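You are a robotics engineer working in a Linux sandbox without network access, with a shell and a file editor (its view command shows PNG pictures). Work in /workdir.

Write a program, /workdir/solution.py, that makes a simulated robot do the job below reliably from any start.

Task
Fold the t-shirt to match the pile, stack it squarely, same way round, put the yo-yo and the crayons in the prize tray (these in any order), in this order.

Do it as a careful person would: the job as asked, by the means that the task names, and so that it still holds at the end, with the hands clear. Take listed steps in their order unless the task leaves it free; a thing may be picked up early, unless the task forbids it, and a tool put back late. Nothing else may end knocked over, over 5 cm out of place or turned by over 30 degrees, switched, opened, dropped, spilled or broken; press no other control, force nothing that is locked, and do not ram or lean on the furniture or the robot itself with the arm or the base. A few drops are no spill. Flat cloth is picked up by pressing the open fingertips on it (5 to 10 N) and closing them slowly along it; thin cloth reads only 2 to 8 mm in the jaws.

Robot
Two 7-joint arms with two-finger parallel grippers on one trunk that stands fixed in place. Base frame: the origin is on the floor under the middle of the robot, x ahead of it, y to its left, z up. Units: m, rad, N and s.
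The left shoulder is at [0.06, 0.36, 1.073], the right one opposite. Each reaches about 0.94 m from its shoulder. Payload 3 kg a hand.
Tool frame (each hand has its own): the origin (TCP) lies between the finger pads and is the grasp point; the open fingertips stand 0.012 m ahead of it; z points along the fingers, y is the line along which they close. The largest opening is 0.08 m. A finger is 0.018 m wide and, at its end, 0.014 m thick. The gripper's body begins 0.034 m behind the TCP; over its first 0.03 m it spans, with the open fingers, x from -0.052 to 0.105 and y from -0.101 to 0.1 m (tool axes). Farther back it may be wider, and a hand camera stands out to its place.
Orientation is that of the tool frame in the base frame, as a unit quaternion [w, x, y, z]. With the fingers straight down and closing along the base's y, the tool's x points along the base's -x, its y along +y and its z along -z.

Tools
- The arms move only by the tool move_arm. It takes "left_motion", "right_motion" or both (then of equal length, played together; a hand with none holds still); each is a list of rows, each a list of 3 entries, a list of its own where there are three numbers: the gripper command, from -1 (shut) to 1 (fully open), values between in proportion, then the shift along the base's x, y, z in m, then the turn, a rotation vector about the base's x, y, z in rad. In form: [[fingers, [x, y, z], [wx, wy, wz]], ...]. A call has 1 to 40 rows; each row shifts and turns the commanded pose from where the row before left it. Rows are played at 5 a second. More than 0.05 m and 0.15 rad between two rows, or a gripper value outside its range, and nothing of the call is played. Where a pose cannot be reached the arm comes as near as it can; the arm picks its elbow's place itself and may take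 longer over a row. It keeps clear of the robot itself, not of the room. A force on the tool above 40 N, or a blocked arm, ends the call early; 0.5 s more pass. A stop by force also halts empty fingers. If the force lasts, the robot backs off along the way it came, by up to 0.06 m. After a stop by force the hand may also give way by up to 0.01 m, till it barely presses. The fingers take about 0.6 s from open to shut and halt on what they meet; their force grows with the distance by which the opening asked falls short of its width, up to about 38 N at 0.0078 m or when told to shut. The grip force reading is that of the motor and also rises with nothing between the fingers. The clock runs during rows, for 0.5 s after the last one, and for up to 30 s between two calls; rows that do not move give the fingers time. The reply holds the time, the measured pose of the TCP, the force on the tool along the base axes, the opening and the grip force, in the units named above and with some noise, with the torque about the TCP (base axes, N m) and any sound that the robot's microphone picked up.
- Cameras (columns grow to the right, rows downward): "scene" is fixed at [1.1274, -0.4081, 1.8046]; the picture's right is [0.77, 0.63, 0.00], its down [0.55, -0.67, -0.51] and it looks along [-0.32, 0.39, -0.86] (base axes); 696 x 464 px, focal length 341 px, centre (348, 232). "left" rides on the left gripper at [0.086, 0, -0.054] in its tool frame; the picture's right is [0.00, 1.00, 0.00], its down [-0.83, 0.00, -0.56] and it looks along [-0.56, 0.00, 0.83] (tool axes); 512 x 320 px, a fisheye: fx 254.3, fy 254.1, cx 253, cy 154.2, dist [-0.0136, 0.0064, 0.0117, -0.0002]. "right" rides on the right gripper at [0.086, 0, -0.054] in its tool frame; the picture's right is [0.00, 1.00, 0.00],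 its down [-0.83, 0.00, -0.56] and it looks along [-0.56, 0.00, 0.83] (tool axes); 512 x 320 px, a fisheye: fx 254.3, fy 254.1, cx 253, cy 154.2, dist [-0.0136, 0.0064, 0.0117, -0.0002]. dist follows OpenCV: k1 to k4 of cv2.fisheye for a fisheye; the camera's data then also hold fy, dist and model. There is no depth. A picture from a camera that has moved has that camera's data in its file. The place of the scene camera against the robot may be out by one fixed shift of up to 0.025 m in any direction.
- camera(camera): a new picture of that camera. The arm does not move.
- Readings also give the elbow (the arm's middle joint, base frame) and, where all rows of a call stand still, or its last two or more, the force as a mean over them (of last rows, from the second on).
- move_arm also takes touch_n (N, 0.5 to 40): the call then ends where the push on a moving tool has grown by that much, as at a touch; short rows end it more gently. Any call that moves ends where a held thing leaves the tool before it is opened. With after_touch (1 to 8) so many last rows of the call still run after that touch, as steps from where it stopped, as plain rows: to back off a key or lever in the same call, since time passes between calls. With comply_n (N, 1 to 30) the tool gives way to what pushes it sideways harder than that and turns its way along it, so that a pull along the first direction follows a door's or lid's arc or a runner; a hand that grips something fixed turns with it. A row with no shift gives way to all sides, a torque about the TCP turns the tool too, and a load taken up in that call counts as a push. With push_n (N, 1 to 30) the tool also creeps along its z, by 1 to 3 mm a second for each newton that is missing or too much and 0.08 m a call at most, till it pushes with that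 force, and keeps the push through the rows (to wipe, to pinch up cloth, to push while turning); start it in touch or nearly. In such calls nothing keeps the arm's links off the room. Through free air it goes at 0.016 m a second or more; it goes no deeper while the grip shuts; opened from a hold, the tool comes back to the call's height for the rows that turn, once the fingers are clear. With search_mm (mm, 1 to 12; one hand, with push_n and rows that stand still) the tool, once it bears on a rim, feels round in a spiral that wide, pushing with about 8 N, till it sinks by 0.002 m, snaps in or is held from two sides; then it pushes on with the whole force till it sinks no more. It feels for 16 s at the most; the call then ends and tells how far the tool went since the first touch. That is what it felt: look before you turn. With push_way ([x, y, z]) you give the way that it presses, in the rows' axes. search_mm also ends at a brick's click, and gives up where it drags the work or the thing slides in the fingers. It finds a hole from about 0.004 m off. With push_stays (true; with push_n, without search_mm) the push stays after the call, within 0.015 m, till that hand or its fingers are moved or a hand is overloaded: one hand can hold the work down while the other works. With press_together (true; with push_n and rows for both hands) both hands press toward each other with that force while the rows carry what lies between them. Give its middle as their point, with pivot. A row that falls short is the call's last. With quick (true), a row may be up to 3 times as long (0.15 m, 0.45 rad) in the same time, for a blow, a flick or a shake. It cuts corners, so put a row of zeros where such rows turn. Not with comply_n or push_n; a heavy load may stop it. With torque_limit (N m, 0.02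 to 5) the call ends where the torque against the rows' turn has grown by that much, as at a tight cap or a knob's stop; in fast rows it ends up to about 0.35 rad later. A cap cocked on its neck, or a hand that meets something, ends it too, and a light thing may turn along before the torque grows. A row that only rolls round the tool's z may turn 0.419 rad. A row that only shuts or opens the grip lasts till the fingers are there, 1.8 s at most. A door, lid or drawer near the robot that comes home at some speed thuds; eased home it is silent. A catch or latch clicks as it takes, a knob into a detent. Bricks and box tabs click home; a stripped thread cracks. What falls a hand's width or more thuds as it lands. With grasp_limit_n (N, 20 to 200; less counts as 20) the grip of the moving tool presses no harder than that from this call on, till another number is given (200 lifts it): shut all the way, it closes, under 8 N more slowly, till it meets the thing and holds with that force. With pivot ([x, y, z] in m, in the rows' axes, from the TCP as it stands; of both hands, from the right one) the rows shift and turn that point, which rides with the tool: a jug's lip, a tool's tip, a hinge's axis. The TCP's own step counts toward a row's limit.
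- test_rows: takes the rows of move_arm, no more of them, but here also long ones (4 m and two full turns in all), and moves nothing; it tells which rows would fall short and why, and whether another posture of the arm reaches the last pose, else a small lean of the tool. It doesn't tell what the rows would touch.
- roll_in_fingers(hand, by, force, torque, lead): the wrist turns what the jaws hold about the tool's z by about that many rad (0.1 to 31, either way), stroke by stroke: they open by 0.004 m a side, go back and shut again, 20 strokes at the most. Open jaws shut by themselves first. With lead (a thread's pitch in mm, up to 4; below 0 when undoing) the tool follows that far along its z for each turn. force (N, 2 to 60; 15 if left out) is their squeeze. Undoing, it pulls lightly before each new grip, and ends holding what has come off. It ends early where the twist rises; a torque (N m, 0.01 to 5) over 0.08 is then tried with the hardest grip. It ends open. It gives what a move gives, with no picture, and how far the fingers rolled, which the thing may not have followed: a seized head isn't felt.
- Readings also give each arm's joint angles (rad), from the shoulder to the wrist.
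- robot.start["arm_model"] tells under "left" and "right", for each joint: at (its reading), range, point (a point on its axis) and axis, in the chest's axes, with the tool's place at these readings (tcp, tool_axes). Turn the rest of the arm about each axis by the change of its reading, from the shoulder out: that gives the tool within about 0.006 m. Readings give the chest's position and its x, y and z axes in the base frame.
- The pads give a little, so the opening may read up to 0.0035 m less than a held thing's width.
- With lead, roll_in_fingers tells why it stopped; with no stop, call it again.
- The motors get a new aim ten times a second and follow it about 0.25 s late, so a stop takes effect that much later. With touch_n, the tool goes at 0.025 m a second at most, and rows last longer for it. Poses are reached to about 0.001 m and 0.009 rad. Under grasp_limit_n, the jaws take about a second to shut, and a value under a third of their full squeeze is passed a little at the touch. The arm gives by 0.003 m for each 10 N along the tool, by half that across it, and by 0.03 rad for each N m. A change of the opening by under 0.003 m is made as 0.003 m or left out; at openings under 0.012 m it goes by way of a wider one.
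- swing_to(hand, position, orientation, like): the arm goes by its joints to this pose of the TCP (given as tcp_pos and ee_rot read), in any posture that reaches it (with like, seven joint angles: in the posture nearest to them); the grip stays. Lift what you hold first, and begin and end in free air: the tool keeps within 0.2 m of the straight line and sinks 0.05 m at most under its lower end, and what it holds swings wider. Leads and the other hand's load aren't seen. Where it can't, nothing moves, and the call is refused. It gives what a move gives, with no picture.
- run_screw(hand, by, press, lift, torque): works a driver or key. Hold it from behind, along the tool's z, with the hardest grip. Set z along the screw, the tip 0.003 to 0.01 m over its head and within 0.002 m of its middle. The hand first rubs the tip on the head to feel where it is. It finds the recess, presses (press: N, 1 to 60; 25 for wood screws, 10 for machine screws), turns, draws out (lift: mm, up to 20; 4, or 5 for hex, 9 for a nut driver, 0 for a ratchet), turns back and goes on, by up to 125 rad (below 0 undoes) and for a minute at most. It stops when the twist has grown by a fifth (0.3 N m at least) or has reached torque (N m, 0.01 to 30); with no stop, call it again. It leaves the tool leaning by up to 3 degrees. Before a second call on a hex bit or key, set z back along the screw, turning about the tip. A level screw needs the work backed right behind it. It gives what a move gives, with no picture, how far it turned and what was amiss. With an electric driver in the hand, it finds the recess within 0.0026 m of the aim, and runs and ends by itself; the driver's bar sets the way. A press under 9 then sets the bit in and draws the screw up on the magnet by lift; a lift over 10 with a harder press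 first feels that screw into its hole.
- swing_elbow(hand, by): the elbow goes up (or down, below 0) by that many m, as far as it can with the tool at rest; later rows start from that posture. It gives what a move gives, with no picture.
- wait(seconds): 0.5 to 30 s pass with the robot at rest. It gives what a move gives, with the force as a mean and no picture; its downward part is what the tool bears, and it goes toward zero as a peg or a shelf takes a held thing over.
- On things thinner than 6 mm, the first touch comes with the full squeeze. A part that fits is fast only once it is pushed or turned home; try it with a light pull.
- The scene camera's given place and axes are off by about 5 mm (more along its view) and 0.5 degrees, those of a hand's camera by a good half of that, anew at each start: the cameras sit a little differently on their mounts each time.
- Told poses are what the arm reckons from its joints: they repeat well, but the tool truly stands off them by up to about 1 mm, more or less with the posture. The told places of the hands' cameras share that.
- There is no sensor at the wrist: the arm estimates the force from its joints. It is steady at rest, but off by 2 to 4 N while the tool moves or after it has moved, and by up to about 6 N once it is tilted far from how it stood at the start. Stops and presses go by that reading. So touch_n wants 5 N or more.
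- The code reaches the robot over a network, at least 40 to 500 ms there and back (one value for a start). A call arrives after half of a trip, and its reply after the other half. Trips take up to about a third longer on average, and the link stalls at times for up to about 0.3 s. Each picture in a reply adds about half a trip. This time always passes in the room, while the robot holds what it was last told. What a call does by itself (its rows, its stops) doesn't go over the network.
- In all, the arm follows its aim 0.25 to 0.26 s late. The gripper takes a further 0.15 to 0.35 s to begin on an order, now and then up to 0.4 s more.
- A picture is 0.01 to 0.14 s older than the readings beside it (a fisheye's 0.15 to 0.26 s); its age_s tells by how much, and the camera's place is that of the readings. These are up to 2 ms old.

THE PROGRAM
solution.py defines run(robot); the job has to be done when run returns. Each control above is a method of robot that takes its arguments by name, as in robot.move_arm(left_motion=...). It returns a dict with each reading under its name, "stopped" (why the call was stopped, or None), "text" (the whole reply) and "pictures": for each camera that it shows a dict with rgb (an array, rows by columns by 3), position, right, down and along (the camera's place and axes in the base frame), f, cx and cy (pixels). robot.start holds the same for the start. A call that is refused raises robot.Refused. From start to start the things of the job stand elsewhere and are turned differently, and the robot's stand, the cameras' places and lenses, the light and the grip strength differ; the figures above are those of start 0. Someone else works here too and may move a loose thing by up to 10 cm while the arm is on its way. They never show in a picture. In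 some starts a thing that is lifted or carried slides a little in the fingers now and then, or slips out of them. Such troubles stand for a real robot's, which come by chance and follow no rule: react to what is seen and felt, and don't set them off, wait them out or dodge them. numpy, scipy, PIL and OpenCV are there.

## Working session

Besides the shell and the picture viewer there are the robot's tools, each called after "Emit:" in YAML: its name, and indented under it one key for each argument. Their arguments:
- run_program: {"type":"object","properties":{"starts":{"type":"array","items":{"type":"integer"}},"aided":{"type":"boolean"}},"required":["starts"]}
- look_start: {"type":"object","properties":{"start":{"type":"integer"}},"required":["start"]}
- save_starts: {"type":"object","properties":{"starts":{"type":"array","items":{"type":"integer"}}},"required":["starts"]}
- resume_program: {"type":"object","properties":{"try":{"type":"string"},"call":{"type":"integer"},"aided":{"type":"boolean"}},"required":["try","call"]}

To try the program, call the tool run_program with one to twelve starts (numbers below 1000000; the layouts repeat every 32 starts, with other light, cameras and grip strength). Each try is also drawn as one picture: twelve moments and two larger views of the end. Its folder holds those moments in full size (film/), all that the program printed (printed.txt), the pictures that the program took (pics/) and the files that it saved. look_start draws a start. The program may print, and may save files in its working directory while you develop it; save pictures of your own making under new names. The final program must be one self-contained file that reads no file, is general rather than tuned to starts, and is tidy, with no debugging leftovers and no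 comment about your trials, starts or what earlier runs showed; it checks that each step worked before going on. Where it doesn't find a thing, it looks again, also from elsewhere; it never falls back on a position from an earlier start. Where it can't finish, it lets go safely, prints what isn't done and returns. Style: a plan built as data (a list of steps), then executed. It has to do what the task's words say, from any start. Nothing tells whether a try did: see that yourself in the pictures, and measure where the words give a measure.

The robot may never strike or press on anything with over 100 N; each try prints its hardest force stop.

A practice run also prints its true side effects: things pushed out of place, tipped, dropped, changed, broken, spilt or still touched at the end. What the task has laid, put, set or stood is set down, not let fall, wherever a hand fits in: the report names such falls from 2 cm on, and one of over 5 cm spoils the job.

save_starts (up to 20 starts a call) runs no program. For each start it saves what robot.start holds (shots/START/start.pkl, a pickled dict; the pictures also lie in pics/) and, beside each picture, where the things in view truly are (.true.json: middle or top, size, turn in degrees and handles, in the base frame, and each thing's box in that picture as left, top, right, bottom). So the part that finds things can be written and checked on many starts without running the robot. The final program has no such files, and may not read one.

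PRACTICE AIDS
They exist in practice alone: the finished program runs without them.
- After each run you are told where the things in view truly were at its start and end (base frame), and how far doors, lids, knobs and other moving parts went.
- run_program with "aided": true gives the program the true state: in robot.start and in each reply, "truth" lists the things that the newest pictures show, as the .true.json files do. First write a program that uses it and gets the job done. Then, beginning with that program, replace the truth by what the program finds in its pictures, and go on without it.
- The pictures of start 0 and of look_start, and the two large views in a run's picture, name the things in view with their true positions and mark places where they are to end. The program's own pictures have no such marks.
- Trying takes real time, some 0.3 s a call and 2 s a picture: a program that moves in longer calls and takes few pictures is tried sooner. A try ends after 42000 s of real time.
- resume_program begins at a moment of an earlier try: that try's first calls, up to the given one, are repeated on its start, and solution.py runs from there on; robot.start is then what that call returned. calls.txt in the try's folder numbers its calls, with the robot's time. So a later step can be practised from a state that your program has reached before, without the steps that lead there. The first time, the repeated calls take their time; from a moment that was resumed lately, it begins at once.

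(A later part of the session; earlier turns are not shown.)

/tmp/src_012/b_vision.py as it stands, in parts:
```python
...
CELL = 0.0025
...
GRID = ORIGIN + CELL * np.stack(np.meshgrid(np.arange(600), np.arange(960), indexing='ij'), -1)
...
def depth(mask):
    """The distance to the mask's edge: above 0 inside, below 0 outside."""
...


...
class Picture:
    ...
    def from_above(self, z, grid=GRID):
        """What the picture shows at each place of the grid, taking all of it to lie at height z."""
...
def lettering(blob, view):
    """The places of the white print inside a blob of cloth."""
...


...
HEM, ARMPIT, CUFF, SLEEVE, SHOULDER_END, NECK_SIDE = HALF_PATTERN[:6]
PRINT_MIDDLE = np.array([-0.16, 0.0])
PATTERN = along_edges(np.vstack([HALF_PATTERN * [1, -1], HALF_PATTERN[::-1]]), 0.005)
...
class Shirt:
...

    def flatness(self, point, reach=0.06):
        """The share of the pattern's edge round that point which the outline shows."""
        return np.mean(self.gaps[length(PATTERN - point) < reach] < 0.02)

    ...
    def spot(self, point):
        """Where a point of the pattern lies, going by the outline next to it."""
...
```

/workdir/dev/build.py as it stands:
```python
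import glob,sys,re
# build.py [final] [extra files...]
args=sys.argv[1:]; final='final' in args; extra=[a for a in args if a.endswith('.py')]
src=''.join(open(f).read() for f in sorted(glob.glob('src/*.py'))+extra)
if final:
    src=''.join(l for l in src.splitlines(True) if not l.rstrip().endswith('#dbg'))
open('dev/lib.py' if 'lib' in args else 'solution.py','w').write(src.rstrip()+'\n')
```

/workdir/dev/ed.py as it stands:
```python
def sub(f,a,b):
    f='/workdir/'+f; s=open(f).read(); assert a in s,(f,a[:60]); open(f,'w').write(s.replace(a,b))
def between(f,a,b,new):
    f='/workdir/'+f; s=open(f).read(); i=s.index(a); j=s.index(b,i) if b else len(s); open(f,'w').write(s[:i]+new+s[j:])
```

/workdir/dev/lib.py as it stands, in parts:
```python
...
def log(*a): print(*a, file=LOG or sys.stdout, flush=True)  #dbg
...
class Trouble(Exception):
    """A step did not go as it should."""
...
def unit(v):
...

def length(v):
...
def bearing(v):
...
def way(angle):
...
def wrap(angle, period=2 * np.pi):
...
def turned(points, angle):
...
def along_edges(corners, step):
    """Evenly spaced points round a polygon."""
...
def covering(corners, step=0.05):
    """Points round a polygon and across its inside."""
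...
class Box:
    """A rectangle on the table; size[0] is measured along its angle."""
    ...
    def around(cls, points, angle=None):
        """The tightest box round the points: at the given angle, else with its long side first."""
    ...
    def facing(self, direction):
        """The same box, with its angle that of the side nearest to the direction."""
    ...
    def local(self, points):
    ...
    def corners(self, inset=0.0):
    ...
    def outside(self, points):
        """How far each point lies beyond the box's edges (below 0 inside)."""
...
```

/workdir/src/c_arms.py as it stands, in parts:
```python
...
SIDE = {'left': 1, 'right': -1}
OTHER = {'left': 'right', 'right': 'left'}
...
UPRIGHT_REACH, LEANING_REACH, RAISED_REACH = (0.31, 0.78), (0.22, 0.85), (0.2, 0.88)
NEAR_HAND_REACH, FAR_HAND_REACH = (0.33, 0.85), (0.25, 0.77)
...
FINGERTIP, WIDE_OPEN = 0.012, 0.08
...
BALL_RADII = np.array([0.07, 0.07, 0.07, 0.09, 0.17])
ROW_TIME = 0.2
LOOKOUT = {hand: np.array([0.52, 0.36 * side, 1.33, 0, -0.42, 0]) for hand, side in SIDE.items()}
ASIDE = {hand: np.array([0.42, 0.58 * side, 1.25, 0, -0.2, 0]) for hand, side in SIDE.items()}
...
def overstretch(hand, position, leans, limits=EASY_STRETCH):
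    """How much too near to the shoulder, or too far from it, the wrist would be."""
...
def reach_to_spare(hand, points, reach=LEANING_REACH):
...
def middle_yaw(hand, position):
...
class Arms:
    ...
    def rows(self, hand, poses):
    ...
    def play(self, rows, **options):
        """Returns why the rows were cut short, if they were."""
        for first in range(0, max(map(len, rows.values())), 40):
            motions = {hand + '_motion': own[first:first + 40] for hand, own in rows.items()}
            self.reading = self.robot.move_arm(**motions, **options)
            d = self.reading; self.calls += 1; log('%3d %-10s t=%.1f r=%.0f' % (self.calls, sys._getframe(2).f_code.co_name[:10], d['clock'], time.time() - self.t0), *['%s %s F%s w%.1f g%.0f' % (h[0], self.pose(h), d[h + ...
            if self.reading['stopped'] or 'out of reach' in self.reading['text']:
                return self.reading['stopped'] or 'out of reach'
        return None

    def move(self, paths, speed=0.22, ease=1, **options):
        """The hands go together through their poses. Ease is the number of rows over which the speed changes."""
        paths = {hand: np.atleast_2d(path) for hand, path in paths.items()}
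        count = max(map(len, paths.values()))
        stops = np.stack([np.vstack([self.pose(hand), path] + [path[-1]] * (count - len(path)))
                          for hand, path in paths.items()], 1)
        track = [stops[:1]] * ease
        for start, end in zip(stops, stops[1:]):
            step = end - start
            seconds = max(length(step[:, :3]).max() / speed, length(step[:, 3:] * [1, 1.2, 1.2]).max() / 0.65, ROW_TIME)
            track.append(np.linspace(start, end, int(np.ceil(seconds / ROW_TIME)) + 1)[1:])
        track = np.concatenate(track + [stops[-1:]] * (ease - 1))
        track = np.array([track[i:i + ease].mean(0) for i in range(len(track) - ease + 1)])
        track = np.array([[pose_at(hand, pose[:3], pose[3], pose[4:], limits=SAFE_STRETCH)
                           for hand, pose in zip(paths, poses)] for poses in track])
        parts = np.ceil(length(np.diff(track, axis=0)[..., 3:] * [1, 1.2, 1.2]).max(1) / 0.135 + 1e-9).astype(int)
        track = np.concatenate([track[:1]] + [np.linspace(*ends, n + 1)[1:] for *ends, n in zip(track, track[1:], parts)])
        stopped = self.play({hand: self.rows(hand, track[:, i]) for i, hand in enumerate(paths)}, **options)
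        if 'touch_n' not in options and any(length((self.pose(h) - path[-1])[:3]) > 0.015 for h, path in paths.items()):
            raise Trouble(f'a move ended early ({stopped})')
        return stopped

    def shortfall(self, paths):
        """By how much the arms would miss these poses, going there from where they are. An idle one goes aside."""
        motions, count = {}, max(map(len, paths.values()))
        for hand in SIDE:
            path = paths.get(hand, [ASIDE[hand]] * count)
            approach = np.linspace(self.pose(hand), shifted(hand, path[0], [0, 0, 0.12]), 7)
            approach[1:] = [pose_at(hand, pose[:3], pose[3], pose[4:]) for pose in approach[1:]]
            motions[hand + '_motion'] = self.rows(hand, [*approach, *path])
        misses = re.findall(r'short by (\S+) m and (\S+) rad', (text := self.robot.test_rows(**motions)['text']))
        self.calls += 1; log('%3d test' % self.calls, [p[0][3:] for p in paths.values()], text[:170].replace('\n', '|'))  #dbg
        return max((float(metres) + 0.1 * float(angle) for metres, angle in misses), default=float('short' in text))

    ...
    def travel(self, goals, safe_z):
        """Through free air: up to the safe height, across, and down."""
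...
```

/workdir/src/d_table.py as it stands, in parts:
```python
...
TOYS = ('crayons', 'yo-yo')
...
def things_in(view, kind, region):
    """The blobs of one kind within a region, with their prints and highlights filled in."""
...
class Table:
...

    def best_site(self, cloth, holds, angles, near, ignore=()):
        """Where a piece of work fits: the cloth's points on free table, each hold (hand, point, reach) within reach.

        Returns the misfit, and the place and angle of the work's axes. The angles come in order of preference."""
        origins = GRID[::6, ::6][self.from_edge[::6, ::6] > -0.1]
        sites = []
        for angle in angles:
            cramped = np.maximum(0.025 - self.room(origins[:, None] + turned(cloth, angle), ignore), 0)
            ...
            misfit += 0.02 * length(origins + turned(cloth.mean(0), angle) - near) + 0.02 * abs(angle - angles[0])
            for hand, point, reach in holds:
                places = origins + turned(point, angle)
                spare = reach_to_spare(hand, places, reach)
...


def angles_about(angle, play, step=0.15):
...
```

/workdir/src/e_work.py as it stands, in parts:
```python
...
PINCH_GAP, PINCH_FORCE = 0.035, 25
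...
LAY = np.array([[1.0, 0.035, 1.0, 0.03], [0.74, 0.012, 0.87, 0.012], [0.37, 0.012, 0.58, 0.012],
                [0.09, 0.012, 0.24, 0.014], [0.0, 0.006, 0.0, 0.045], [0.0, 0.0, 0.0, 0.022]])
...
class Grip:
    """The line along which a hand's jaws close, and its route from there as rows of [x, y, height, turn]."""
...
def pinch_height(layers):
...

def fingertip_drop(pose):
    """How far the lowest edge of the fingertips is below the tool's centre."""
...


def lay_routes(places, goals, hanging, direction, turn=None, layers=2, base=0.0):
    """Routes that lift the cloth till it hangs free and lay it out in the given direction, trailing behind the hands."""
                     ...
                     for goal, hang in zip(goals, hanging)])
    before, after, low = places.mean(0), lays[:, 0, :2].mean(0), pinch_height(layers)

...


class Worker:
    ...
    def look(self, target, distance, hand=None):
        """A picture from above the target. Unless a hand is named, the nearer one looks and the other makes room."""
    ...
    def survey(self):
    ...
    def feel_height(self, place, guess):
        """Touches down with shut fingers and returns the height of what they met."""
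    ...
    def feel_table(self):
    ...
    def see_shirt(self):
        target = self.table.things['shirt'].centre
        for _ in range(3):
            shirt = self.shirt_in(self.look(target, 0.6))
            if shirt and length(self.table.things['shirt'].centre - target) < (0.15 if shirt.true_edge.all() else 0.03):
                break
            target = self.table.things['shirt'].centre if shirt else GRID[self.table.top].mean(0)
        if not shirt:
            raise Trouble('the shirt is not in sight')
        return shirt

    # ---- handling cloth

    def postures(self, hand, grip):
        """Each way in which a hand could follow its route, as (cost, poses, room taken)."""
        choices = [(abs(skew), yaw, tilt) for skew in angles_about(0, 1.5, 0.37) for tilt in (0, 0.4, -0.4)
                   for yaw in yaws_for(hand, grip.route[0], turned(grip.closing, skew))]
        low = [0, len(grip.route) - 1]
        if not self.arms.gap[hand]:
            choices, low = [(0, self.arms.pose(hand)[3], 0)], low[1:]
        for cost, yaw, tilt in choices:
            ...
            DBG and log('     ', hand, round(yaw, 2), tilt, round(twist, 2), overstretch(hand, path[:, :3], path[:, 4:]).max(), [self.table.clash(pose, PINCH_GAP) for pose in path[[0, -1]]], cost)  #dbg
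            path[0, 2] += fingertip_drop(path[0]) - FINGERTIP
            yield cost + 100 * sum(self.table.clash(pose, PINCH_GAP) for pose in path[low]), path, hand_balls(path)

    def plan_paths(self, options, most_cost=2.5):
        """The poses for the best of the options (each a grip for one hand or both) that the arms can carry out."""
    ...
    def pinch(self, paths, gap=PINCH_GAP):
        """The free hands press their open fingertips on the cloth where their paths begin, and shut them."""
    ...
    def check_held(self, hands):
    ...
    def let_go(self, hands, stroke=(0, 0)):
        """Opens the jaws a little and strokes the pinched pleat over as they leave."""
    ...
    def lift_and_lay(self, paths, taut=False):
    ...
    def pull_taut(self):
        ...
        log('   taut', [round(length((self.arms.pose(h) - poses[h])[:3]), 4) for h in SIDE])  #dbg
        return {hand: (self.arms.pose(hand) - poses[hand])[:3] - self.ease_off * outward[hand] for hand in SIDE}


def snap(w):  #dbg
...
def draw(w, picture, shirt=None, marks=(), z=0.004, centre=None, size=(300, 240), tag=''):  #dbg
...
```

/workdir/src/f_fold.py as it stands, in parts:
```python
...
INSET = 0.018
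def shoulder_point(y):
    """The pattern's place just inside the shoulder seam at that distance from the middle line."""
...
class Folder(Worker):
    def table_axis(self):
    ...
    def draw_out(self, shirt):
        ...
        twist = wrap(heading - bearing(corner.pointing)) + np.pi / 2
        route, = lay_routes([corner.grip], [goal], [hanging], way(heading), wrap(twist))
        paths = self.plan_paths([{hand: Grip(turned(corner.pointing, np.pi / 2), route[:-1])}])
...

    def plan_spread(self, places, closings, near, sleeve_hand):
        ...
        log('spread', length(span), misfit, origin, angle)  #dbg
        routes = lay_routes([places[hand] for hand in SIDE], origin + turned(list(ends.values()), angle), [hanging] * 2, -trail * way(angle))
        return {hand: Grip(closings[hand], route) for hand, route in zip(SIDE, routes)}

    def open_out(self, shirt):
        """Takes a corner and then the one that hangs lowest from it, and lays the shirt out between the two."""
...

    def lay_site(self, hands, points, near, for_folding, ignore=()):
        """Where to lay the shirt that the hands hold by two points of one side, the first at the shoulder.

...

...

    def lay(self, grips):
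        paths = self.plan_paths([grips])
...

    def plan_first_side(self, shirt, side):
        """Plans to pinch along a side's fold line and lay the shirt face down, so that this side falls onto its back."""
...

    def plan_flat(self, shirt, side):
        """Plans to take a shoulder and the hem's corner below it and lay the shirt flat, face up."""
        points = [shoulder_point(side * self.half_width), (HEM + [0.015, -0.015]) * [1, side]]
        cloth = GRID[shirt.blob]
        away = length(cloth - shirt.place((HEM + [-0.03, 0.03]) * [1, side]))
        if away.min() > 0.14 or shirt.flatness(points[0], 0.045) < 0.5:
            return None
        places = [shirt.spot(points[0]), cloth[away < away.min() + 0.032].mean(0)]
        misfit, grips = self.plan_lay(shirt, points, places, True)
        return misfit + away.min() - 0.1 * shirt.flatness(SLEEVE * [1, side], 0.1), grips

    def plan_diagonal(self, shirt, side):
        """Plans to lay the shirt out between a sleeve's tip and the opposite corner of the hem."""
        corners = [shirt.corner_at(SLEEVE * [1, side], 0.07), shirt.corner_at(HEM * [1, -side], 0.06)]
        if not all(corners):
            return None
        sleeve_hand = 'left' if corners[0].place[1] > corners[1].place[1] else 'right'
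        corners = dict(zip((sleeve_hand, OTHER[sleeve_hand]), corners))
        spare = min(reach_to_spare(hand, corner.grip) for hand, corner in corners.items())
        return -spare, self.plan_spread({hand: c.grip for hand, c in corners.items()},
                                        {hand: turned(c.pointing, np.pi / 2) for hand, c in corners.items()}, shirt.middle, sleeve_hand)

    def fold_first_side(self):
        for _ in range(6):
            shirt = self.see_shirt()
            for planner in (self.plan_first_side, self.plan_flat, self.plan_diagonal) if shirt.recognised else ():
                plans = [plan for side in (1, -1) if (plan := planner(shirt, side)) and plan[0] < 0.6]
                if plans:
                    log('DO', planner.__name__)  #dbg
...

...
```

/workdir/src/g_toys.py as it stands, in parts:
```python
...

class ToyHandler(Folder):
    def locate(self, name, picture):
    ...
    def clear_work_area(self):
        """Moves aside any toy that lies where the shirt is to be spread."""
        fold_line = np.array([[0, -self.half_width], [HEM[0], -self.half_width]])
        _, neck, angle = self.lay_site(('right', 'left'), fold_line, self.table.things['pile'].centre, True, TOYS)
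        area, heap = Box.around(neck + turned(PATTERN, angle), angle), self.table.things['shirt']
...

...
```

```bash
cd /workdir; mkdir -p old; cp -r src old/src_018; python3 - <<'E'
import sys; sys.path.insert(0,'dev')
from ed import *
# arms: go on after a row that fell short; log joints
between('src/c_arms.py',"        parts = np.ceil(length(np.diff(track","    def shortfall",'''        for _ in range(3):
            stopped = self.follow(list(paths), track, **options)
            now = np.array([self.pose(hand) for hand in paths])
            reached = length((track - now)[..., :3]).sum(1).argmin()
            if stopped != OUT_OF_REACH or reached > len(track) - 3:
                break
            track = np.concatenate([[now], track[reached + 2:]])
        if 'touch_n' not in options and length((track[-1] - now)[:, :3]).max() > 0.015:
            raise Trouble(f'a move ended early ({stopped})')
        return stopped

    def follow(self, hands, track, **options):
        steps = np.diff(track, axis=0)
        sizes = np.maximum(length(steps[..., :3]) / 0.049, length(steps[..., 3:] * [1, 1.2, 1.2]) / 0.135).max(1)
        track = np.concatenate([track[:1]] + [np.linspace(*ends, int(size) + 2)[1:] for *ends, size in zip(track, track[1:], sizes)])
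        return self.play({hand: self.rows(hand, track[:, i]) for i, hand in enumerate(hands)}, **options)

''')
sub('src/c_arms.py',"""            if self.reading['stopped'] or 'out of reach' in self.reading['text']:
                return self.reading['stopped'] or 'out of reach'""","""            if self.reading['stopped'] or OUT_OF_REACH in self.reading['text']:
                return self.reading['stopped'] or OUT_OF_REACH""")
sub('src/c_arms.py',"ROW_TIME = 0.2\n","ROW_TIME, OUT_OF_REACH = 0.2, 'out of reach'\n")
sub('src/c_arms.py',"sys._getframe(2).f_code.co_name[:10]","[n for n in (sys._getframe(k).f_code.co_name for k in range(2, 7)) if n not in ('play', 'follow', 'move', 'jaws', '<listcomp>')][0][:10]")
sub('src/c_arms.py',"'%s %s F%s w%.1f g%.0f' % (h[0], self.pose(h), d[h + '_contact_force'], d[h + '_gripper_width'] * 1e3, d[h + '_grasp_force'])","'%s %s F%s w%.1f q%s' % (h[0], self.pose(h), d[h + '_contact_force'], d[h + '_gripper_width'] * 1e3, np.round(d[h + '_joint angles'], 1))")
# work
between('src/e_work.py',"def lay_routes","    before, after, low",'''def descent(hanging, under_hand):
    """A lay's waypoints as (way to go, height), given the length of all that hangs and of the part under this hand."""
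    heights = LAY[:, 2] * hanging + LAY[:, 3]
    to_go, marks = (LAY[:, ::2] * under_hand + LAY[:, 1::2])[::-1].T
    return np.c_[np.interp(heights, marks, to_go) + np.maximum(heights - marks[-1], 0), heights]


def lay_routes(places, goals, descents, direction, turn=None, layers=2, base=0.0):
    """Routes that lift the cloth till it hangs free and lay it out in the given direction, trailing behind the hands."""
    places, goals = np.array(places), np.array(goals)
    if turn is None:
        turn = wrap(bearing(goals[0] - goals[1]) - bearing(places[0] - places[1]))
    lays = np.array([[np.r_[goal - direction * back, base + up, turn] for back, up in waypoints]
                     for goal, waypoints in zip(goals, descents)])
''')
sub('src/e_work.py'," - self.ease_off * outward[hand] for hand"," - 0.003 * outward[hand] for hand")
sub('src/e_work.py',"for tilt in (0, 0.4, -0.4)","for tilt in (0, 0.4, -0.4, -0.7)")
sub('src/d_table.py',"def best_site(self, cloth, holds, angles, near, ignore=()):","def best_site(self, cloth, holds, angles, near, ignore=(), leave=None):")
sub('src/d_table.py',"            for hand, point, reach in holds:","            if leave:\n                misfit += 0.5 * np.maximum(0.04 - leave.outside(origins[:, None] + turned(cloth, angle)).min(1), 0)\n            for hand, point, reach in holds:")
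sub('src/f_fold.py',"[goal], [hanging], way","[goal], [descent(hanging, hanging)], way")
sub('src/f_fold.py',"[hanging] * 2, -trail","[descent(hanging, hanging)] * 2, -trail")
between('src/f_fold.py',"    def lay_site","    def lay(self",'''    def lay_site(self, hands, points, near, ignore=()):
        """Where to lay the shirt that the hands hold by two points of one side, the first at the shoulder.

        They have to reach its other side as well, and both have to reach its waist."""
        side, half = np.sign(points[0][1]), self.half_width
        cloth = covering(PATTERN[::9])
        cloth[:, 1] = side * np.minimum(side * cloth[:, 1], np.interp(cloth[:, 0], (HEM[0], 0), (HEM[1], half)))
        holds = []
        for hand, point, waist_reach in zip(hands, points, (NEAR_HAND_REACH, FAR_HAND_REACH)):
            holds += [(hand, point, UPRIGHT_REACH), (hand, [point[0], -side * half], LEANING_REACH),
                      (hand, [point[0], -side * (SLEEVE[1] + 0.035)], RAISED_REACH), (hand, [WAIST, SIDE[hand] * half], waist_reach)]
        angles = angles_about(self.table_axis() + np.pi * (hands[0] == 'right'), 0.6)
        return self.table.best_site(cloth, holds, angles, near, ignore, self.berth)

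''')
between('src/f_fold.py',"    def plan_first_side","    def plan_diagonal",'''    def plan_flat(self, shirt, side):
        """Plans to take a shoulder and the hem's corner below it and lay the shirt flat, face up."""
        points = np.array([shoulder_point(side * (self.half_width + 0.01)), (HEM + [0.015, -0.015]) * [1, side]])
        cloth = GRID[shirt.blob]
        away = length(cloth - shirt.place((HEM + [-0.03, 0.03]) * [1, side]))
        if away.min() > 0.14 or shirt.flatness(points[0], 0.045) < 0.5:
            return None
        places = np.array([shirt.inside(shirt.spot(points[0])), cloth[away < away.min() + 0.032].mean(0)])
        doubt = away.min() - 0.1 * shirt.flatness(SLEEVE * [1, side], 0.1)
        if not shirt.face_up:
            points, side = points * [1, -1], -side
        points[1] = points[0] + unit(points[1] - points[0]) * length(places[1] - places[0])
        above_middle = np.abs(points[:, 1]) - PINCH_GAP / 2
        descents = [descent(above + SLEEVE[1], above + edge[1]) for above, edge in zip(above_middle, (SLEEVE, HEM))]
        plans = []
        for hands in (('left', 'right'), ('right', 'left')):
            awkward = sum(10 * max(0, -reach_to_spare(hand, place)) for hand, place in zip(hands, places))
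            awkward += 10 * max(0, SIDE[hands[0]] * (places[1] - places[0])[1] - 0.05)
            if awkward < 0.5:
                misfit, neck, angle = self.lay_site(hands, points, shirt.middle)
                direction = turned([0, side], angle)
                routes = lay_routes(places, neck + turned(points, angle) - direction * PINCH_GAP / 2, descents, direction)
                grips = {hand: Grip(way(shirt.angle + np.pi / 2), route) for hand, route in zip(hands, routes)}
                plans.append((misfit + awkward + doubt, grips))
                log('plan_lay', hands, misfit, neck, wrap(angle), direction)  #dbg
        return min(plans, key=lambda plan: plan[0], default=None)

''')
between('src/f_fold.py',"    def fold_first_side",None,'''    def fold_line(self, side):
        """The two ends of a side's fold in the pattern. It runs in a little, so that the hem ends up hidden."""
        return np.array([shoulder_point(side * self.half_width), [HEM[0] + INSET, side * (self.half_width - 0.007)]])

    def lies_flat(self, shirt):
        ends = np.array([self.fold_line(side) for side in (1, -1)])
        spare = max(min(reach_to_spare(hand, shirt.place(ends[:, 0])).min(), reach_to_spare(OTHER[hand], shirt.place(ends[:, 1])).min())
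                    for hand in SIDE)
        log('   flat?', shirt.face_up, spare, shirt.flatness(HEM * [1, 0], 0.11), shirt.flatness(0 * HEM, 0.1), [shirt.flatness(SLEEVE * [1, side], 0.1) for side in (1, -1)])  #dbg
        return (shirt.recognised and shirt.face_up and spare > 0 and shirt.flatness(HEM * [1, 0], 0.11) > 0.75
                and shirt.flatness(np.zeros(2), 0.1) > 0.7)

    def lay_flat(self):
        for _ in range(7):
            shirt = self.see_shirt()
            if self.lies_flat(shirt):
                return shirt
            for planner in (self.plan_flat, self.plan_diagonal) if shirt.recognised else ():
                plans = [plan for side in (1, -1) if (plan := planner(shirt, side)) and plan[0] < 0.6]
                if plans:
                    log('DO', planner.__name__)  #dbg
                    self.lay(min(plans, key=lambda plan: plan[0])[1])
                    break
            else:
                self.open_out(shirt)
        raise Trouble('the shirt would not lie flat')

    def fold_under(self, shirt, side):
        """Lifts one side by its fold line till the rest of it hangs, and lays it back so that this trails underneath."""
        line, outward = self.fold_line(side), turned([0, side], shirt.angle)
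        outline = turned(shirt.outline - shirt.neck, -shirt.angle)
        hem = outline[outline[:, 0] < HEM[0] + 0.04]
        gathered = np.clip(HEM[1] - (side * hem[:, 1]).max(), 0, 0.03)
        at_hem = hem[length(hem - [HEM[0] - 0.02, line[1, 1] - side * gathered / 2]).argmin()] + [INSET, 0]
        places = [shirt.inside(shirt.spot(line[0])), shirt.inside(shirt.place(at_hem))]
        line[:, 0] = turned(places - shirt.neck, -shirt.angle)[:, 0]
        sleeve_out = (side * outline[:, 1]).max() > HEM[1] + 0.025
        back, up, share = (self.high_tuck if sleeve_out else self.low_tuck).T
        grips = []
        for place, goal, end in zip(places, shirt.place(line) - 0.012 * outward, (1, -1)):
            taut = self.stretch * end * np.minimum(up / 0.07, 1) * share
            track = place + np.outer(share, goal - place) - np.outer(back, outward) + np.outer(taut, way(shirt.angle))
            grips.append(Grip(outward, np.c_[track, np.maximum(up, pinch_height(2)), 0 * up]))
        log('fold_under', side, sleeve_out, gathered, turned(places - shirt.neck, -shirt.angle).ravel())  #dbg
        paths = self.plan_paths([dict(zip(SIDE, grips)), dict(zip(SIDE, grips[::-1]))])
        self.pinch(paths)
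        top = up.argmax() + 1
        for part in (slice(1, top), slice(top, None)):
            self.arms.move({hand: path[part] for hand, path in paths.items()}, speed=0.16, ease=3)
            self.check_held(paths)
            part.start == 1 and snap(self)  #dbg
        self.let_go(paths, 0.02 * outward)
''')
sub('src/b_vision.py',"PRINT_MIDDLE = np.array([-0.16, 0.0])","PRINT_MIDDLE, WAIST = np.array([-0.16, 0.0]), (HEM[0] + NECK_SIDE[0]) / 2")
sub('src/b_vision.py',"    def flatness(self",'''    def inside(self, place, margin=0.012):
        """The nearest place that lies at least that far within the cloth."""
        places = GRID[depth(self.blob) >= margin]
        return place if length(places - place).min() < CELL else places[length(places - place).argmin()]

    def flatness(self''')
sub('src/g_toys.py',"class ToyHandler(Folder)","class ToyHandler(Stacker)")
sub('src/g_toys.py',"""        fold_line = np.array([[0, -self.half_width], [HEM[0], -self.half_width]])
        _, neck, angle = self.lay_site(('right', 'left'), fold_line, self.table.things['pile'].centre, True, TOYS)""","""        _, neck, angle = self.lay_site(('right', 'left'), self.fold_line(-1), self.table.things['pile'].centre, TOYS)""")
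E
mv src/g_toys.py src/h_toys.py
cat > src/g_stack.py <<'E'


# ---------------------------------------------------------------- the pile

WAIST_INSET = 0.02
HALF_HANGING = NECK_SIDE[0] - WAIST - PINCH_GAP / 2
FOLD_HOLD = np.array([-0.088, 0.086])
GYRATION = 0.088


class Stacker(Folder):
    def see_pile(self):
        """Looks at the pile from above. The angle of its box is the way from the print to the collar."""
        table, last = self.table, self.table.things['pile']
        picture = self.look(last.centre, 0.4)
        view = picture.from_above(table.z + 0.75 * table.pile_height)
        found = things_in(view, 'cloth', last.outside(GRID) < 0.12)
        if not found:
            raise Trouble('the pile is not in sight')
        pile, letters = Box.around(GRID[found[0]]), lettering(found[0], view)
        table.things['pile'] = pile.facing(bearing(pile.centre - letters.mean(0)) if len(letters) else last.angle)
        log('pile', table.things['pile']); draw(self, picture, None, along_edges(last.corners(), 0.008), 0.75 * table.pile_height, last.centre)  #dbg
        return table.things['pile']

    def measure_pile(self):
        table = self.table
        near_corner = max(table.things['pile'].corners(0.05), key=lambda corner: max(reach_to_spare(hand, corner) for hand in SIDE))
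        table.pile_height = self.feel_height(near_corner, table.z + 0.06) - table.z
        self.home = self.see_pile()
        self.half_width = self.home.size[1] / 2 + 0.002
        self.berth = next(iter(self.berths()), None)
        log('berth', self.berth)  #dbg

    def berths(self, strip=None):
        """Where the pile could stand for both hands to lay the shirt on it, the nearest first. One push gets it there."""
        pile, found = self.table.things['pile'], []
        shifts = 0.02 * np.array(list(product(range(-25, 26), repeat=2)))
        skews, centres = wrap(bearing(shifts) - pile.angle, np.pi / 2), pile.centre + shifts
        for turn in angles_about(0, 0.75):
            outline = centres[:, None] + turned(along_edges(pile.corners(), 0.05) - pile.centre, turn)
            room = self.table.room(outline, ['pile'] if strip else ['pile', *TOYS])
            fits = (np.minimum(room, strip.outside(outline) - 0.005) if strip else room).min(1) > 0.01
            fits &= (np.maximum(np.abs(skews), np.abs(skews - turn)) < 0.45) & (abs(turn) <= 3 * length(shifts))
            fits |= ~shifts.any(1) & (turn == 0)
            holds = [(hand, FOLD_HOLD * [1, side] + [back, 0], reach) for hand, side in SIDE.items()
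                     for back, reach in ((0, LEANING_REACH), (HALF_HANGING + 0.035, RAISED_REACH))]
            spare = np.min([reach_to_spare(hand, centres + turned(point, pile.angle + turn), reach) for hand, point, reach in holds], 0)
            costs = length(shifts) + 0.1 * abs(turn) + 0.1 * shifts.any(1) + 4 * np.maximum(0.04 - spare, 0)
            found += [(costs[i], Box(centres[i], pile.size, pile.angle + turn)) for i in np.flatnonzero(fits & (spare > 0))]
        return [berth for _, berth in sorted(found, key=lambda item: item[0])]

    def push_pile(self, goal, tilts):
        """Pushes the pile along with two fingertips at its side. A tilt keeps the hand off what lies on top."""
        table, pile = self.table, self.table.things['pile']
        shift, turn = goal.centre - pile.centre, wrap(goal.angle - pile.angle)
        face = pile.facing(bearing(shift) - turn / 2)
        skew = wrap(bearing(shift) - turn / 2 - face.angle)
        aside = np.clip(-face.size[0] / 2 * np.tan(skew) - GYRATION ** 2 * turn / length(shift), -0.045, 0.045)

        def pose(hand, tilt, share, off=0.0, up=0.0):
            angle = face.angle + share * turn
            place = pile.centre + share * shift + turned([-face.size[0] / 2 - 0.007 - FINGERTIP * np.sin(tilt) - off, aside], angle)
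            middle = middle_yaw(hand, pile.centre + shift / 2)
            yaw = middle + wrap(face.angle + np.pi * (tilt > 0) - middle) + share * turn
            height = 0.6 * table.pile_height + FINGERTIP * np.cos(tilt) - 0.008 * np.sin(tilt) + up
            return np.r_[place, table.z + height, yaw, tilt * way(angle)]
        stations = [(0, 0.025, 0.08), (0, 0.025), *zip(np.linspace(0, 1, 5)), (1, 0.025), (1, 0.025, 0.08)]
        options = [(hand, np.array([pose(hand, tilt, *station) for station in stations])) for tilt in tilts for hand in SIDE]
        hand, path = min(options, key=lambda option: overstretch(option[0], option[1][:, :3], option[1][:, 4:]).max())
        log('push', hand, path[2], path[-3], overstretch(hand, path[:, :3], path[:, 4:]).max())  #dbg
        if self.arms.shortfall({hand: path}) > 0.004:
            raise Trouble('the pile is out of reach')
        self.arms.gap[hand] = WIDE_OPEN
        self.arms.travel({**ASIDE, hand: path[0]}, table.z + 0.16)
        self.arms.move({hand: path[1]}, speed=0.06, ease=2)
        self.arms.move({hand: path[2:-2]}, speed=0.05, ease=2)
        self.arms.move({hand: path[-2:]}, speed=0.1)
        table.things['pile'] = goal

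    def waist_of(self, shirt, angle):
        """The strip's box, and the places to pinch on both sides of it, halfway between collar and hem."""
        box = Box.around(shirt.outline).facing(angle)
        x, y = box.local(shirt.outline).T
        sides = [(np.abs(x + 0.02) < 0.17) & (y * side > 0) for side in SIDE.values()]
        strip = Box.around(shirt.outline, box.angle + np.mean([np.polyfit(x[edge], y[edge], 1)[0] for edge in sides]))
        x, y = strip.local(shirt.outline).T
        waist = (x.max() + np.median(x[(x < 0) & (np.abs(y) < 0.07)])) / 2 - 0.003
        edges = [np.median(y[(np.abs(x - waist) < 0.02) & (y * side > 0)]) - side * WAIST_INSET for side in SIDE.values()]
        log('   strip', strip, waist, edges, 'widths', [np.ptp(y[np.abs(x - k) < 0.01]).round(3) for k in (-0.2, -0.1, 0, 0.1, 0.18)], 'print', strip.local(shirt.letters.mean(0)))  #dbg
        return strip, strip.place([[waist, edge] for edge in edges])

    def plan_stacking(self, places, pile):
        hold = np.array([FOLD_HOLD[0], length(places[0] - places[1]) / 2 + 0.004])
        routes = lay_routes(places, pile.place([hold, hold * [1, -1]]), [descent(HALF_HANGING, HALF_HANGING)] * 2,
                            -way(pile.angle), layers=4, base=self.table.pile_height + 0.006)
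        closing = turned(unit(places[0] - places[1]), np.pi / 2)
        return self.plan_paths([{hand: Grip(closing, route) for hand, route in zip(SIDE, routes)}], 1.4)

    def stack(self, strip, places):
        """Lifts the strip by its waist, so that it folds in half, and lays it on the pile."""
        for berth in self.berths(strip)[:120:20]:
            try:
                paths = self.plan_stacking(places, berth)
                break
            except Trouble:
                continue
        else:
            raise Trouble('the pile is out of reach')
        log('berth', berth)  #dbg
        if length(berth.centre - self.table.things['pile'].centre) > 0:
            self.push_pile(berth, (0, -0.15, -0.3))
            paths = self.plan_stacking(places, self.see_pile())
        self.pinch(paths)
        self.lift_and_lay(paths)
        self.let_go(paths, -0.02 * way(berth.angle))
E
cat > dev/e8.py <<'E'


def run(robot):
    try: main(robot)
    except Trouble as e: print('trouble', e); log('trouble', e)
def main(robot):
    w = ToyHandler(robot); w.survey(); w.feel_table(); w.measure_pile()
    w.push_pile(w.berth, (0, -0.15, -0.3)); w.see_pile()
    w.push_pile(w.home, (0.6,)); w.see_pile()
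E
python3 dev/build.py dev/e8.py
```

```text
(no output)
```

Emit:
run_program:
  starts: [50,49,22]

```text
start 50: the program ran to its end; ended at 71 s after 29 calls; force stops 0; side effects: fd pile was pushed out of place; picture: runs/020_start50/film.png
truly, at the start (base frame, m): orange t-shirt middle [0.437, 0.207, 0.771], its own corners (two of the hem, then the upper outer ends) [[0.466, 0.155, 0.75], [0.417, 0.176, 0.746], [0.47, 0.221, 0.745], [0.292, 0.19, 0.751]], the middle of its top edge [0.395, 0.243, 0.746], 20% lying open; yo-yo middle [0.66, 0.192, 0.76], turned 141.0 degrees; tray top [0.837, -0.47, 0.748], turned -88.0 degrees; crayons middle [0.57, 0.355, 0.754], turned -98.0 degrees; pizza box leaflet middle [0.827, 0.197, 0.877], turned -84.0 degrees
truly, at the end (base frame, m): orange t-shirt middle [0.437, 0.207, 0.771], its own corners (two of the hem, then the upper outer ends) [[0.466, 0.155, 0.75], [0.417, 0.176, 0.746], [0.47, 0.221, 0.745], [0.292, 0.19, 0.751]], the middle of its top edge [0.395, 0.243, 0.746], 20% lying open; yo-yo middle [0.66, 0.192, 0.76], turned 141.0 degrees; tray top [0.837, -0.47, 0.748], turned -88.0 degrees; crayons middle [0.57, 0.355, 0.754], turned -98.0 degrees; folded orange t-shirt middle [0.496, -0.489, 0.775], turned -96.0 degrees; folded orange t-shirt middle [0.511, -0.567, 0.755], turned -92.0 degrees; prize tray middle [0.837, -0.47, 0.759], turned -88.0 degrees

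start 49: the program ran to its end; ended at 80 s after 26 calls; force stops 1, the hardest at 73 N; side effects: fd pile was pushed out of place; fd pile is still touched; picture: runs/020_start49/film.png
truly, at the start (base frame, m): orange t-shirt middle [0.559, 0.106, 0.764], its own corners (two of the hem, then the upper outer ends) [[0.573, 0.048, 0.743], [0.531, 0.081, 0.739], [0.593, 0.11, 0.738], [0.414, 0.126, 0.744]], the middle of its top edge [0.527, 0.151, 0.739], 20% lying open; yo-yo middle [0.753, -0.009, 0.753], turned -6.0 degrees; tray top [0.763, -0.587, 0.741], turned -93.0 degrees; crayons middle [0.764, 0.084, 0.747], turned 76.0 degrees; pizza box leaflet middle [0.932, 0.024, 0.87], turned -94.0 degrees; folded orange t-shirt middle [0.492, -0.642, 0.768], turned -95.0 degrees; prize tray middle [0.763, -0.587, 0.752], turned -93.0 degrees
truly, at the end (base frame, m): orange t-shirt middle [0.559, 0.106, 0.764], its own corners (two of the hem, then the upper outer ends) [[0.573, 0.048, 0.743], [0.531, 0.081, 0.739], [0.593, 0.11, 0.738], [0.414, 0.126, 0.744]], the middle of its top edge [0.527, 0.151, 0.739], 20% lying open; yo-yo middle [0.753, -0.009, 0.753], turned -6.0 degrees; tray top [0.763, -0.587, 0.741], turned -93.0 degrees; crayons middle [0.764, 0.084, 0.747], turned 76.0 degrees; folded orange t-shirt middle [0.391, -0.556, 0.761], turned -34.0 degrees; folded orange t-shirt middle [0.493, -0.649, 0.748], turned -79.0 degrees; prize tray middle [0.763, -0.587, 0.752], turned -93.0 degrees
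trouble a move ended early (stopped in row 28 (right hand): the force on the tool passed its limit at 73 N (the readings are from after the stop); the commanded pose is now the measured one)

start 22: the program ran to its end; ended at 83 s after 29 calls; force stops 0; side effects: none; picture: runs/020_start22/film.png
truly, at the start (base frame, m): orange t-shirt middle [0.499, 0.168, 0.776], its own corners (two of the hem, then the upper outer ends) [[0.539, 0.123, 0.755], [0.486, 0.133, 0.751], [0.527, 0.188, 0.751], [0.361, 0.119, 0.757]], the middle of its top edge [0.45, 0.193, 0.751], 20% lying open; yo-yo middle [0.655, 0.089, 0.766], turned -77.0 degrees; tray top [0.711, -0.558, 0.754], turned -82.0 degrees; crayons middle [0.728, 0.307, 0.76], turned 108.0 degrees; folded orange t-shirt middle [0.465, -0.487, 0.781], turned -89.0 degrees; folded orange t-shirt middle [0.463, -0.494, 0.76], turned -92.0 degrees; pizza box leaflet middle [0.895, 0.161, 0.882], turned -91.0 degrees
truly, at the end (base frame, m): orange t-shirt middle [0.499, 0.168, 0.776], its own corners (two of the hem, then the upper outer ends) [[0.539, 0.123, 0.755], [0.486, 0.133, 0.751], [0.527, 0.188, 0.751], [0.361, 0.119, 0.757]], the middle of its top edge [0.45, 0.193, 0.751], 20% lying open; yo-yo middle [0.655, 0.089, 0.766], turned -77.0 degrees; tray top [0.711, -0.558, 0.754], turned -82.0 degrees; crayons middle [0.728, 0.307, 0.76], turned 108.0 degrees; folded orange t-shirt middle [0.454, -0.449, 0.781], turned -95.0 degrees; folded orange t-shirt middle [0.462, -0.486, 0.76], turned -90.0 degrees; prize tray middle [0.711, -0.558, 0.765], turned -82.0 degrees
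```

```bash
cd /workdir; for s in 50 49 22; do sed -n '/^pile/,$p' runs/020_start$s/log.txt | grep -E '^pile|^berth|push' | sed 's/np.float64//g;s/array//g' | cut -c1-200; echo; done
```

```text
pile Box(centre=([ 0.515, -0.56 ]), size=([0.23, 0.21]), angle=(0.0))
berth Box(centre=([ 0.455, -0.42 ]), size=([0.23, 0.21]), angle=(0.3))
push right [ 0.558 -0.672  0.78   1.571  0.     0.   ] [ 0.529 -0.514  0.78   1.871 -0.     0.   ] 0.0
 18 push_pile  t=43.1 r=52 r [ 0.557 -0.696  0.781  1.579  0.004  0.001] F[-0.4, -0.5, -1.0] w80.0 q[-0.5  0.6 -0.1  2.   0.1  0.5 -2.3]  
 19 push_pile  t=48.1 r=61 r [ 0.528 -0.514  0.78   1.872 -0.    -0.007] F[0.0, -0.8, -0.6] w80.0 q[-0.3  0.4 -0.   2.4  0.   0.3 -2.2]  
 20 push_pile  t=49.9 r=63 r [ 0.536 -0.538  0.86   1.869  0.001  0.002] F[-0.1, -1.2, -1.2] w80.0 q[-0.3  0.2 -0.   2.4  0.   0.5 -2.2]  
pile Box(centre=([ 0.484, -0.477]), size=([0.248, 0.326]), angle=(0.27179213413085845))
push right [ 0.425 -0.31   0.774  1.843  0.161 -0.578] [ 0.503 -0.383  0.774  1.571  0.    -0.6  ] 0.0
 25 push_pile  t=61.3 r=74 r [ 0.418 -0.286  0.773  1.845  0.165 -0.576] F[1.3, -1.0, -0.5] w80.0 q[ 0.1  0.3  0.2  2.6 -1.3  0.7 -0.3]  
 26 push_pile  t=65.1 r=81 r [ 0.503 -0.383  0.775  1.563 -0.011 -0.6  ] F[-0.6, 0.4, -0.4] w80.0 q[-0.1  0.4  0.1  2.4 -1.1  0.7 -0.5]  
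 27 push_pile  t=66.9 r=84 r [ 0.501 -0.359  0.853  1.572  0.002 -0.599] F[1.0, -1.7, -2.9] w80.0 q[-0.   0.2  0.2  2.5 -0.9  0.8 -0.7]  
pile Box(centre=([ 0.498, -0.523]), size=([0.241, 0.271]), angle=(-0.03569914178029432))

pile Box(centre=([ 0.494, -0.644]), size=([0.232, 0.21 ]), angle=(-0.08550531417084706))
berth Box(centre=([ 0.474, -0.424]), size=([0.232, 0.21 ]), angle=(0.3644946858291529))
push right [ 0.495 -0.756  0.773  1.485  0.     0.   ] [ 0.523 -0.524  0.773  1.935 -0.     0.   ] 0.0
 18 push_pile  t=50.5 r=57 r [ 0.492 -0.781  0.774  1.487 -0.    -0.006] F[-0.8, 1.0, 1.8] w80.0 q[-0.7  0.6 -0.1  2.   0.1  0.5 -2.3]  
 19 push_pile  t=57.2 r=70 r [ 0.523 -0.524  0.774  1.932  0.001 -0.003] F[-1.7, -0.9, 0.2] w80.0 q[-0.4  0.4  0.   2.4 -0.1  0.3 -2.2]  
 20 push_pile  t=59.4 r=72 r [ 0.532 -0.547  0.853  1.938 -0.002  0.001] F[-1.1, 0.0, -0.9] w80.0 q[-0.5  0.3  0.1  2.4 -0.   0.5 -2.3]  
pile Box(centre=([ 0.478, -0.499]), size=([0.376, 0.241]), angle=(-1.4728960200876833))
push right [ 0.503 -0.294  0.767  1.669  0.059 -0.597] [ 0.296 -0.582  0.767  3.056  0.598 -0.051] 0.09640502324256608
 25 push_pile  t=73.1 r=86 r [ 0.501 -0.27   0.767  1.671  0.059 -0.598] F[-1.4, 0.1, 1.7] w80.0 q[ 0.1  0.5  0.2  2.3 -1.1  0.8 -0.4]  
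 26 push_pile  t=79.7 r=98 r [ 0.345 -0.447  0.771  2.564 -0.071 -0.121] F[-2.1, 2.7, 4.5] w80.0 q[-0.4  0.2 -0.1  2.9 -1.   0.1 -2. ] stopped in row 28 (right hand): the force on the tool passed its 

pile Box(centre=([ 0.462, -0.487]), size=([0.23 , 0.205]), angle=(0.0))
berth Box(centre=([ 0.442, -0.407]), size=([0.23 , 0.205]), angle=(0.15))
push right [ 0.494 -0.597  0.786  1.571  0.     0.   ] [ 0.49  -0.511  0.786  1.721 -0.     0.   ] 0.0
 18 push_pile  t=46.4 r=55 r [ 0.495 -0.622  0.786  1.571  0.001 -0.001] F[0.3, -0.1, 0.0] w80.0 q[-0.3  0.4 -0.2  2.3  0.2  0.4 -2.3]  
 19 push_pile  t=50.3 r=64 r [ 0.49  -0.511  0.785  1.721 -0.002  0.004] F[0.2, -1.0, 0.6] w80.0 q[-0.2  0.4 -0.1  2.5  0.2  0.3 -2.2]  
 20 push_pile  t=52.5 r=66 r [ 0.494 -0.536  0.865  1.721 -0.005 -0.009] F[-0.1, 0.2, -0.9] w80.0 q[-0.2  0.2 -0.2  2.5  0.1  0.5 -2.1]  
pile Box(centre=([ 0.451, -0.439]), size=([0.23 , 0.282]), angle=(0.1355277185971575))
push left [ 0.426 -0.286  0.779 -4.577  0.081 -0.594] [ 0.459 -0.333  0.779 -4.712  0.    -0.6  ] 0.0
 25 push_pile  t=68.5 r=83 l [ 0.423 -0.26   0.779 -4.573  0.087 -0.593] F[-1.0, -0.4, 2.4] w80.0 q[ 0.6  1.   0.4  1.8 -0.6 -0.  -3.3]  
 26 push_pile  t=71.8 r=88 l [ 0.458 -0.333  0.779 -4.714 -0.002 -0.601] F[-2.1, 2.5, 1.8] w80.0 q[ 0.5  1.3  0.7  1.4 -0.7  0.3 -3.5]  
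 27 push_pile  t=74.0 r=91 l [ 0.46  -0.307  0.86  -4.712  0.    -0.603] F[-1.0, 2.9, 2.0] w80.0 q[ 0.3  1.1  0.8  1.6 -0.8  0.3 -3.4]  
pile Box(centre=([ 0.451, -0.465]), size=([0.232, 0.233]), angle=(-0.055498546062542786))
```

```bash
cd /workdir
python3 - <<'E'
import sys; sys.path.insert(0,'dev')
from ed import *
sub('src/g_stack.py',"""            height = 0.6 * table.pile_height + FINGERTIP * np.cos(tilt) - 0.008 * np.sin(tilt) + up
            return np.r_[place, table.z + height, yaw, tilt * way(angle)]""","""            return np.r_[place, table.z + 0.004 + fingertip_drop(tilt) + up, yaw, tilt * way(angle)]""")
sub('src/g_stack.py',"self.arms.move({hand: path[2:-2]}, speed=0.05, ease=2)\n","stuck = self.arms.move({hand: path[2:-2]}, speed=0.025, touch_n=18)\n")
sub('src/g_stack.py',"        table.things['pile'] = goal\n","        table.things['pile'] = goal\n        if stuck:\n            raise Trouble('the pile does not slide')\n")
sub('src/g_stack.py',"for tilt in tilts for hand in SIDE]","for tilt in tilts for hand in sorted(SIDE, key=lambda h: -SIDE[h] * pile.centre[1])]")
between('src/e_work.py',"def fingertip_drop","def descent",'''def fingertip_drop(tilt):
    """How far the lowest edge of the fingertips is below the tool's centre."""
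    return FINGERTIP * np.cos(tilt) + 0.007 * abs(np.sin(tilt))


''')
sub('src/e_work.py',"fingertip_drop(pose)","fingertip_drop(length(pose[4:]))")
sub('src/e_work.py',"fingertip_drop(path[0])","fingertip_drop(length(path[0, 4:]))")
sub('dev/e8.py',"(0.6,)","(0.55 if os.getcwd().endswith('49') else 0.35,)")
E
python3 dev/build.py dev/e8.py
```

```text
(no output)
```

Emit:
run_program:
  starts: [50,49,22]

```text
start 50: the program ran to its end; ended at 80 s after 30 calls; force stops 0; side effects: none; picture: runs/021_start50/film.png
truly, at the start (base frame, m): orange t-shirt middle [0.437, 0.207, 0.771], its own corners (two of the hem, then the upper outer ends) [[0.466, 0.155, 0.75], [0.417, 0.176, 0.746], [0.47, 0.221, 0.745], [0.292, 0.19, 0.751]], the middle of its top edge [0.395, 0.243, 0.746], 20% lying open; yo-yo middle [0.66, 0.192, 0.76], turned 141.0 degrees; tray top [0.837, -0.47, 0.748], turned -88.0 degrees; crayons middle [0.57, 0.355, 0.754], turned -98.0 degrees; pizza box leaflet middle [0.827, 0.197, 0.877], turned -84.0 degrees
truly, at the end (base frame, m): orange t-shirt middle [0.437, 0.207, 0.771], its own corners (two of the hem, then the upper outer ends) [[0.466, 0.155, 0.75], [0.417, 0.176, 0.746], [0.47, 0.221, 0.745], [0.292, 0.19, 0.751]], the middle of its top edge [0.395, 0.243, 0.746], 20% lying open; yo-yo middle [0.66, 0.192, 0.76], turned 141.0 degrees; tray top [0.837, -0.47, 0.748], turned -88.0 degrees; crayons middle [0.57, 0.355, 0.754], turned -98.0 degrees; folded orange t-shirt middle [0.48, -0.556, 0.775], turned -93.0 degrees; folded orange t-shirt middle [0.479, -0.568, 0.755], turned -95.0 degrees; prize tray middle [0.837, -0.47, 0.759], turned -88.0 degrees

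start 49: the program ran to its end; ended at 101 s after 31 calls; force stops 0; side effects: none; picture: runs/021_start49/film.png
truly, at the start (base frame, m): orange t-shirt middle [0.559, 0.106, 0.764], its own corners (two of the hem, then the upper outer ends) [[0.573, 0.048, 0.743], [0.531, 0.081, 0.739], [0.593, 0.11, 0.738], [0.414, 0.126, 0.744]], the middle of its top edge [0.527, 0.151, 0.739], 20% lying open; yo-yo middle [0.753, -0.009, 0.753], turned -6.0 degrees; tray top [0.763, -0.587, 0.741], turned -93.0 degrees; crayons middle [0.764, 0.084, 0.747], turned 76.0 degrees; pizza box leaflet middle [0.932, 0.024, 0.87], turned -94.0 degrees; folded orange t-shirt middle [0.492, -0.642, 0.768], turned -95.0 degrees; prize tray middle [0.763, -0.587, 0.752], turned -93.0 degrees
truly, at the end (base frame, m): orange t-shirt middle [0.559, 0.106, 0.764], its own corners (two of the hem, then the upper outer ends) [[0.573, 0.048, 0.743], [0.531, 0.081, 0.739], [0.593, 0.11, 0.738], [0.414, 0.126, 0.744]], the middle of its top edge [0.527, 0.151, 0.739], 20% lying open; yo-yo middle [0.753, -0.009, 0.753], turned -6.0 degrees; tray top [0.763, -0.587, 0.741], turned -93.0 degrees; crayons middle [0.764, 0.084, 0.747], turned 76.0 degrees; folded orange t-shirt middle [0.494, -0.639, 0.768], turned -96.0 degrees; folded orange t-shirt middle [0.493, -0.647, 0.748], turned -99.0 degrees; prize tray middle [0.763, -0.587, 0.752], turned -93.0 degrees

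start 22: the program ran to its end; ended at 78 s after 29 calls; force stops 0; side effects: none; picture: runs/021_start22/film.png
truly, at the start (base frame, m): orange t-shirt middle [0.499, 0.168, 0.776], its own corners (two of the hem, then the upper outer ends) [[0.539, 0.123, 0.755], [0.486, 0.133, 0.751], [0.527, 0.188, 0.751], [0.361, 0.119, 0.757]], the middle of its top edge [0.45, 0.193, 0.751], 20% lying open; yo-yo middle [0.655, 0.089, 0.766], turned -77.0 degrees; tray top [0.711, -0.558, 0.754], turned -82.0 degrees; crayons middle [0.728, 0.307, 0.76], turned 108.0 degrees; folded orange t-shirt middle [0.465, -0.487, 0.781], turned -89.0 degrees; folded orange t-shirt middle [0.463, -0.494, 0.76], turned -92.0 degrees; pizza box leaflet middle [0.895, 0.161, 0.882], turned -91.0 degrees
truly, at the end (base frame, m): orange t-shirt middle [0.499, 0.168, 0.776], its own corners (two of the hem, then the upper outer ends) [[0.539, 0.123, 0.755], [0.486, 0.133, 0.751], [0.527, 0.188, 0.751], [0.361, 0.119, 0.757]], the middle of its top edge [0.45, 0.193, 0.751], 20% lying open; yo-yo middle [0.655, 0.089, 0.766], turned -77.0 degrees; tray top [0.711, -0.558, 0.754], turned -82.0 degrees; crayons middle [0.728, 0.307, 0.76], turned 108.0 degrees; folded orange t-shirt middle [0.454, -0.483, 0.781], turned -93.0 degrees; folded orange t-shirt middle [0.452, -0.491, 0.76], turned -95.0 degrees; prize tray middle [0.711, -0.558, 0.765], turned -82.0 degrees
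```

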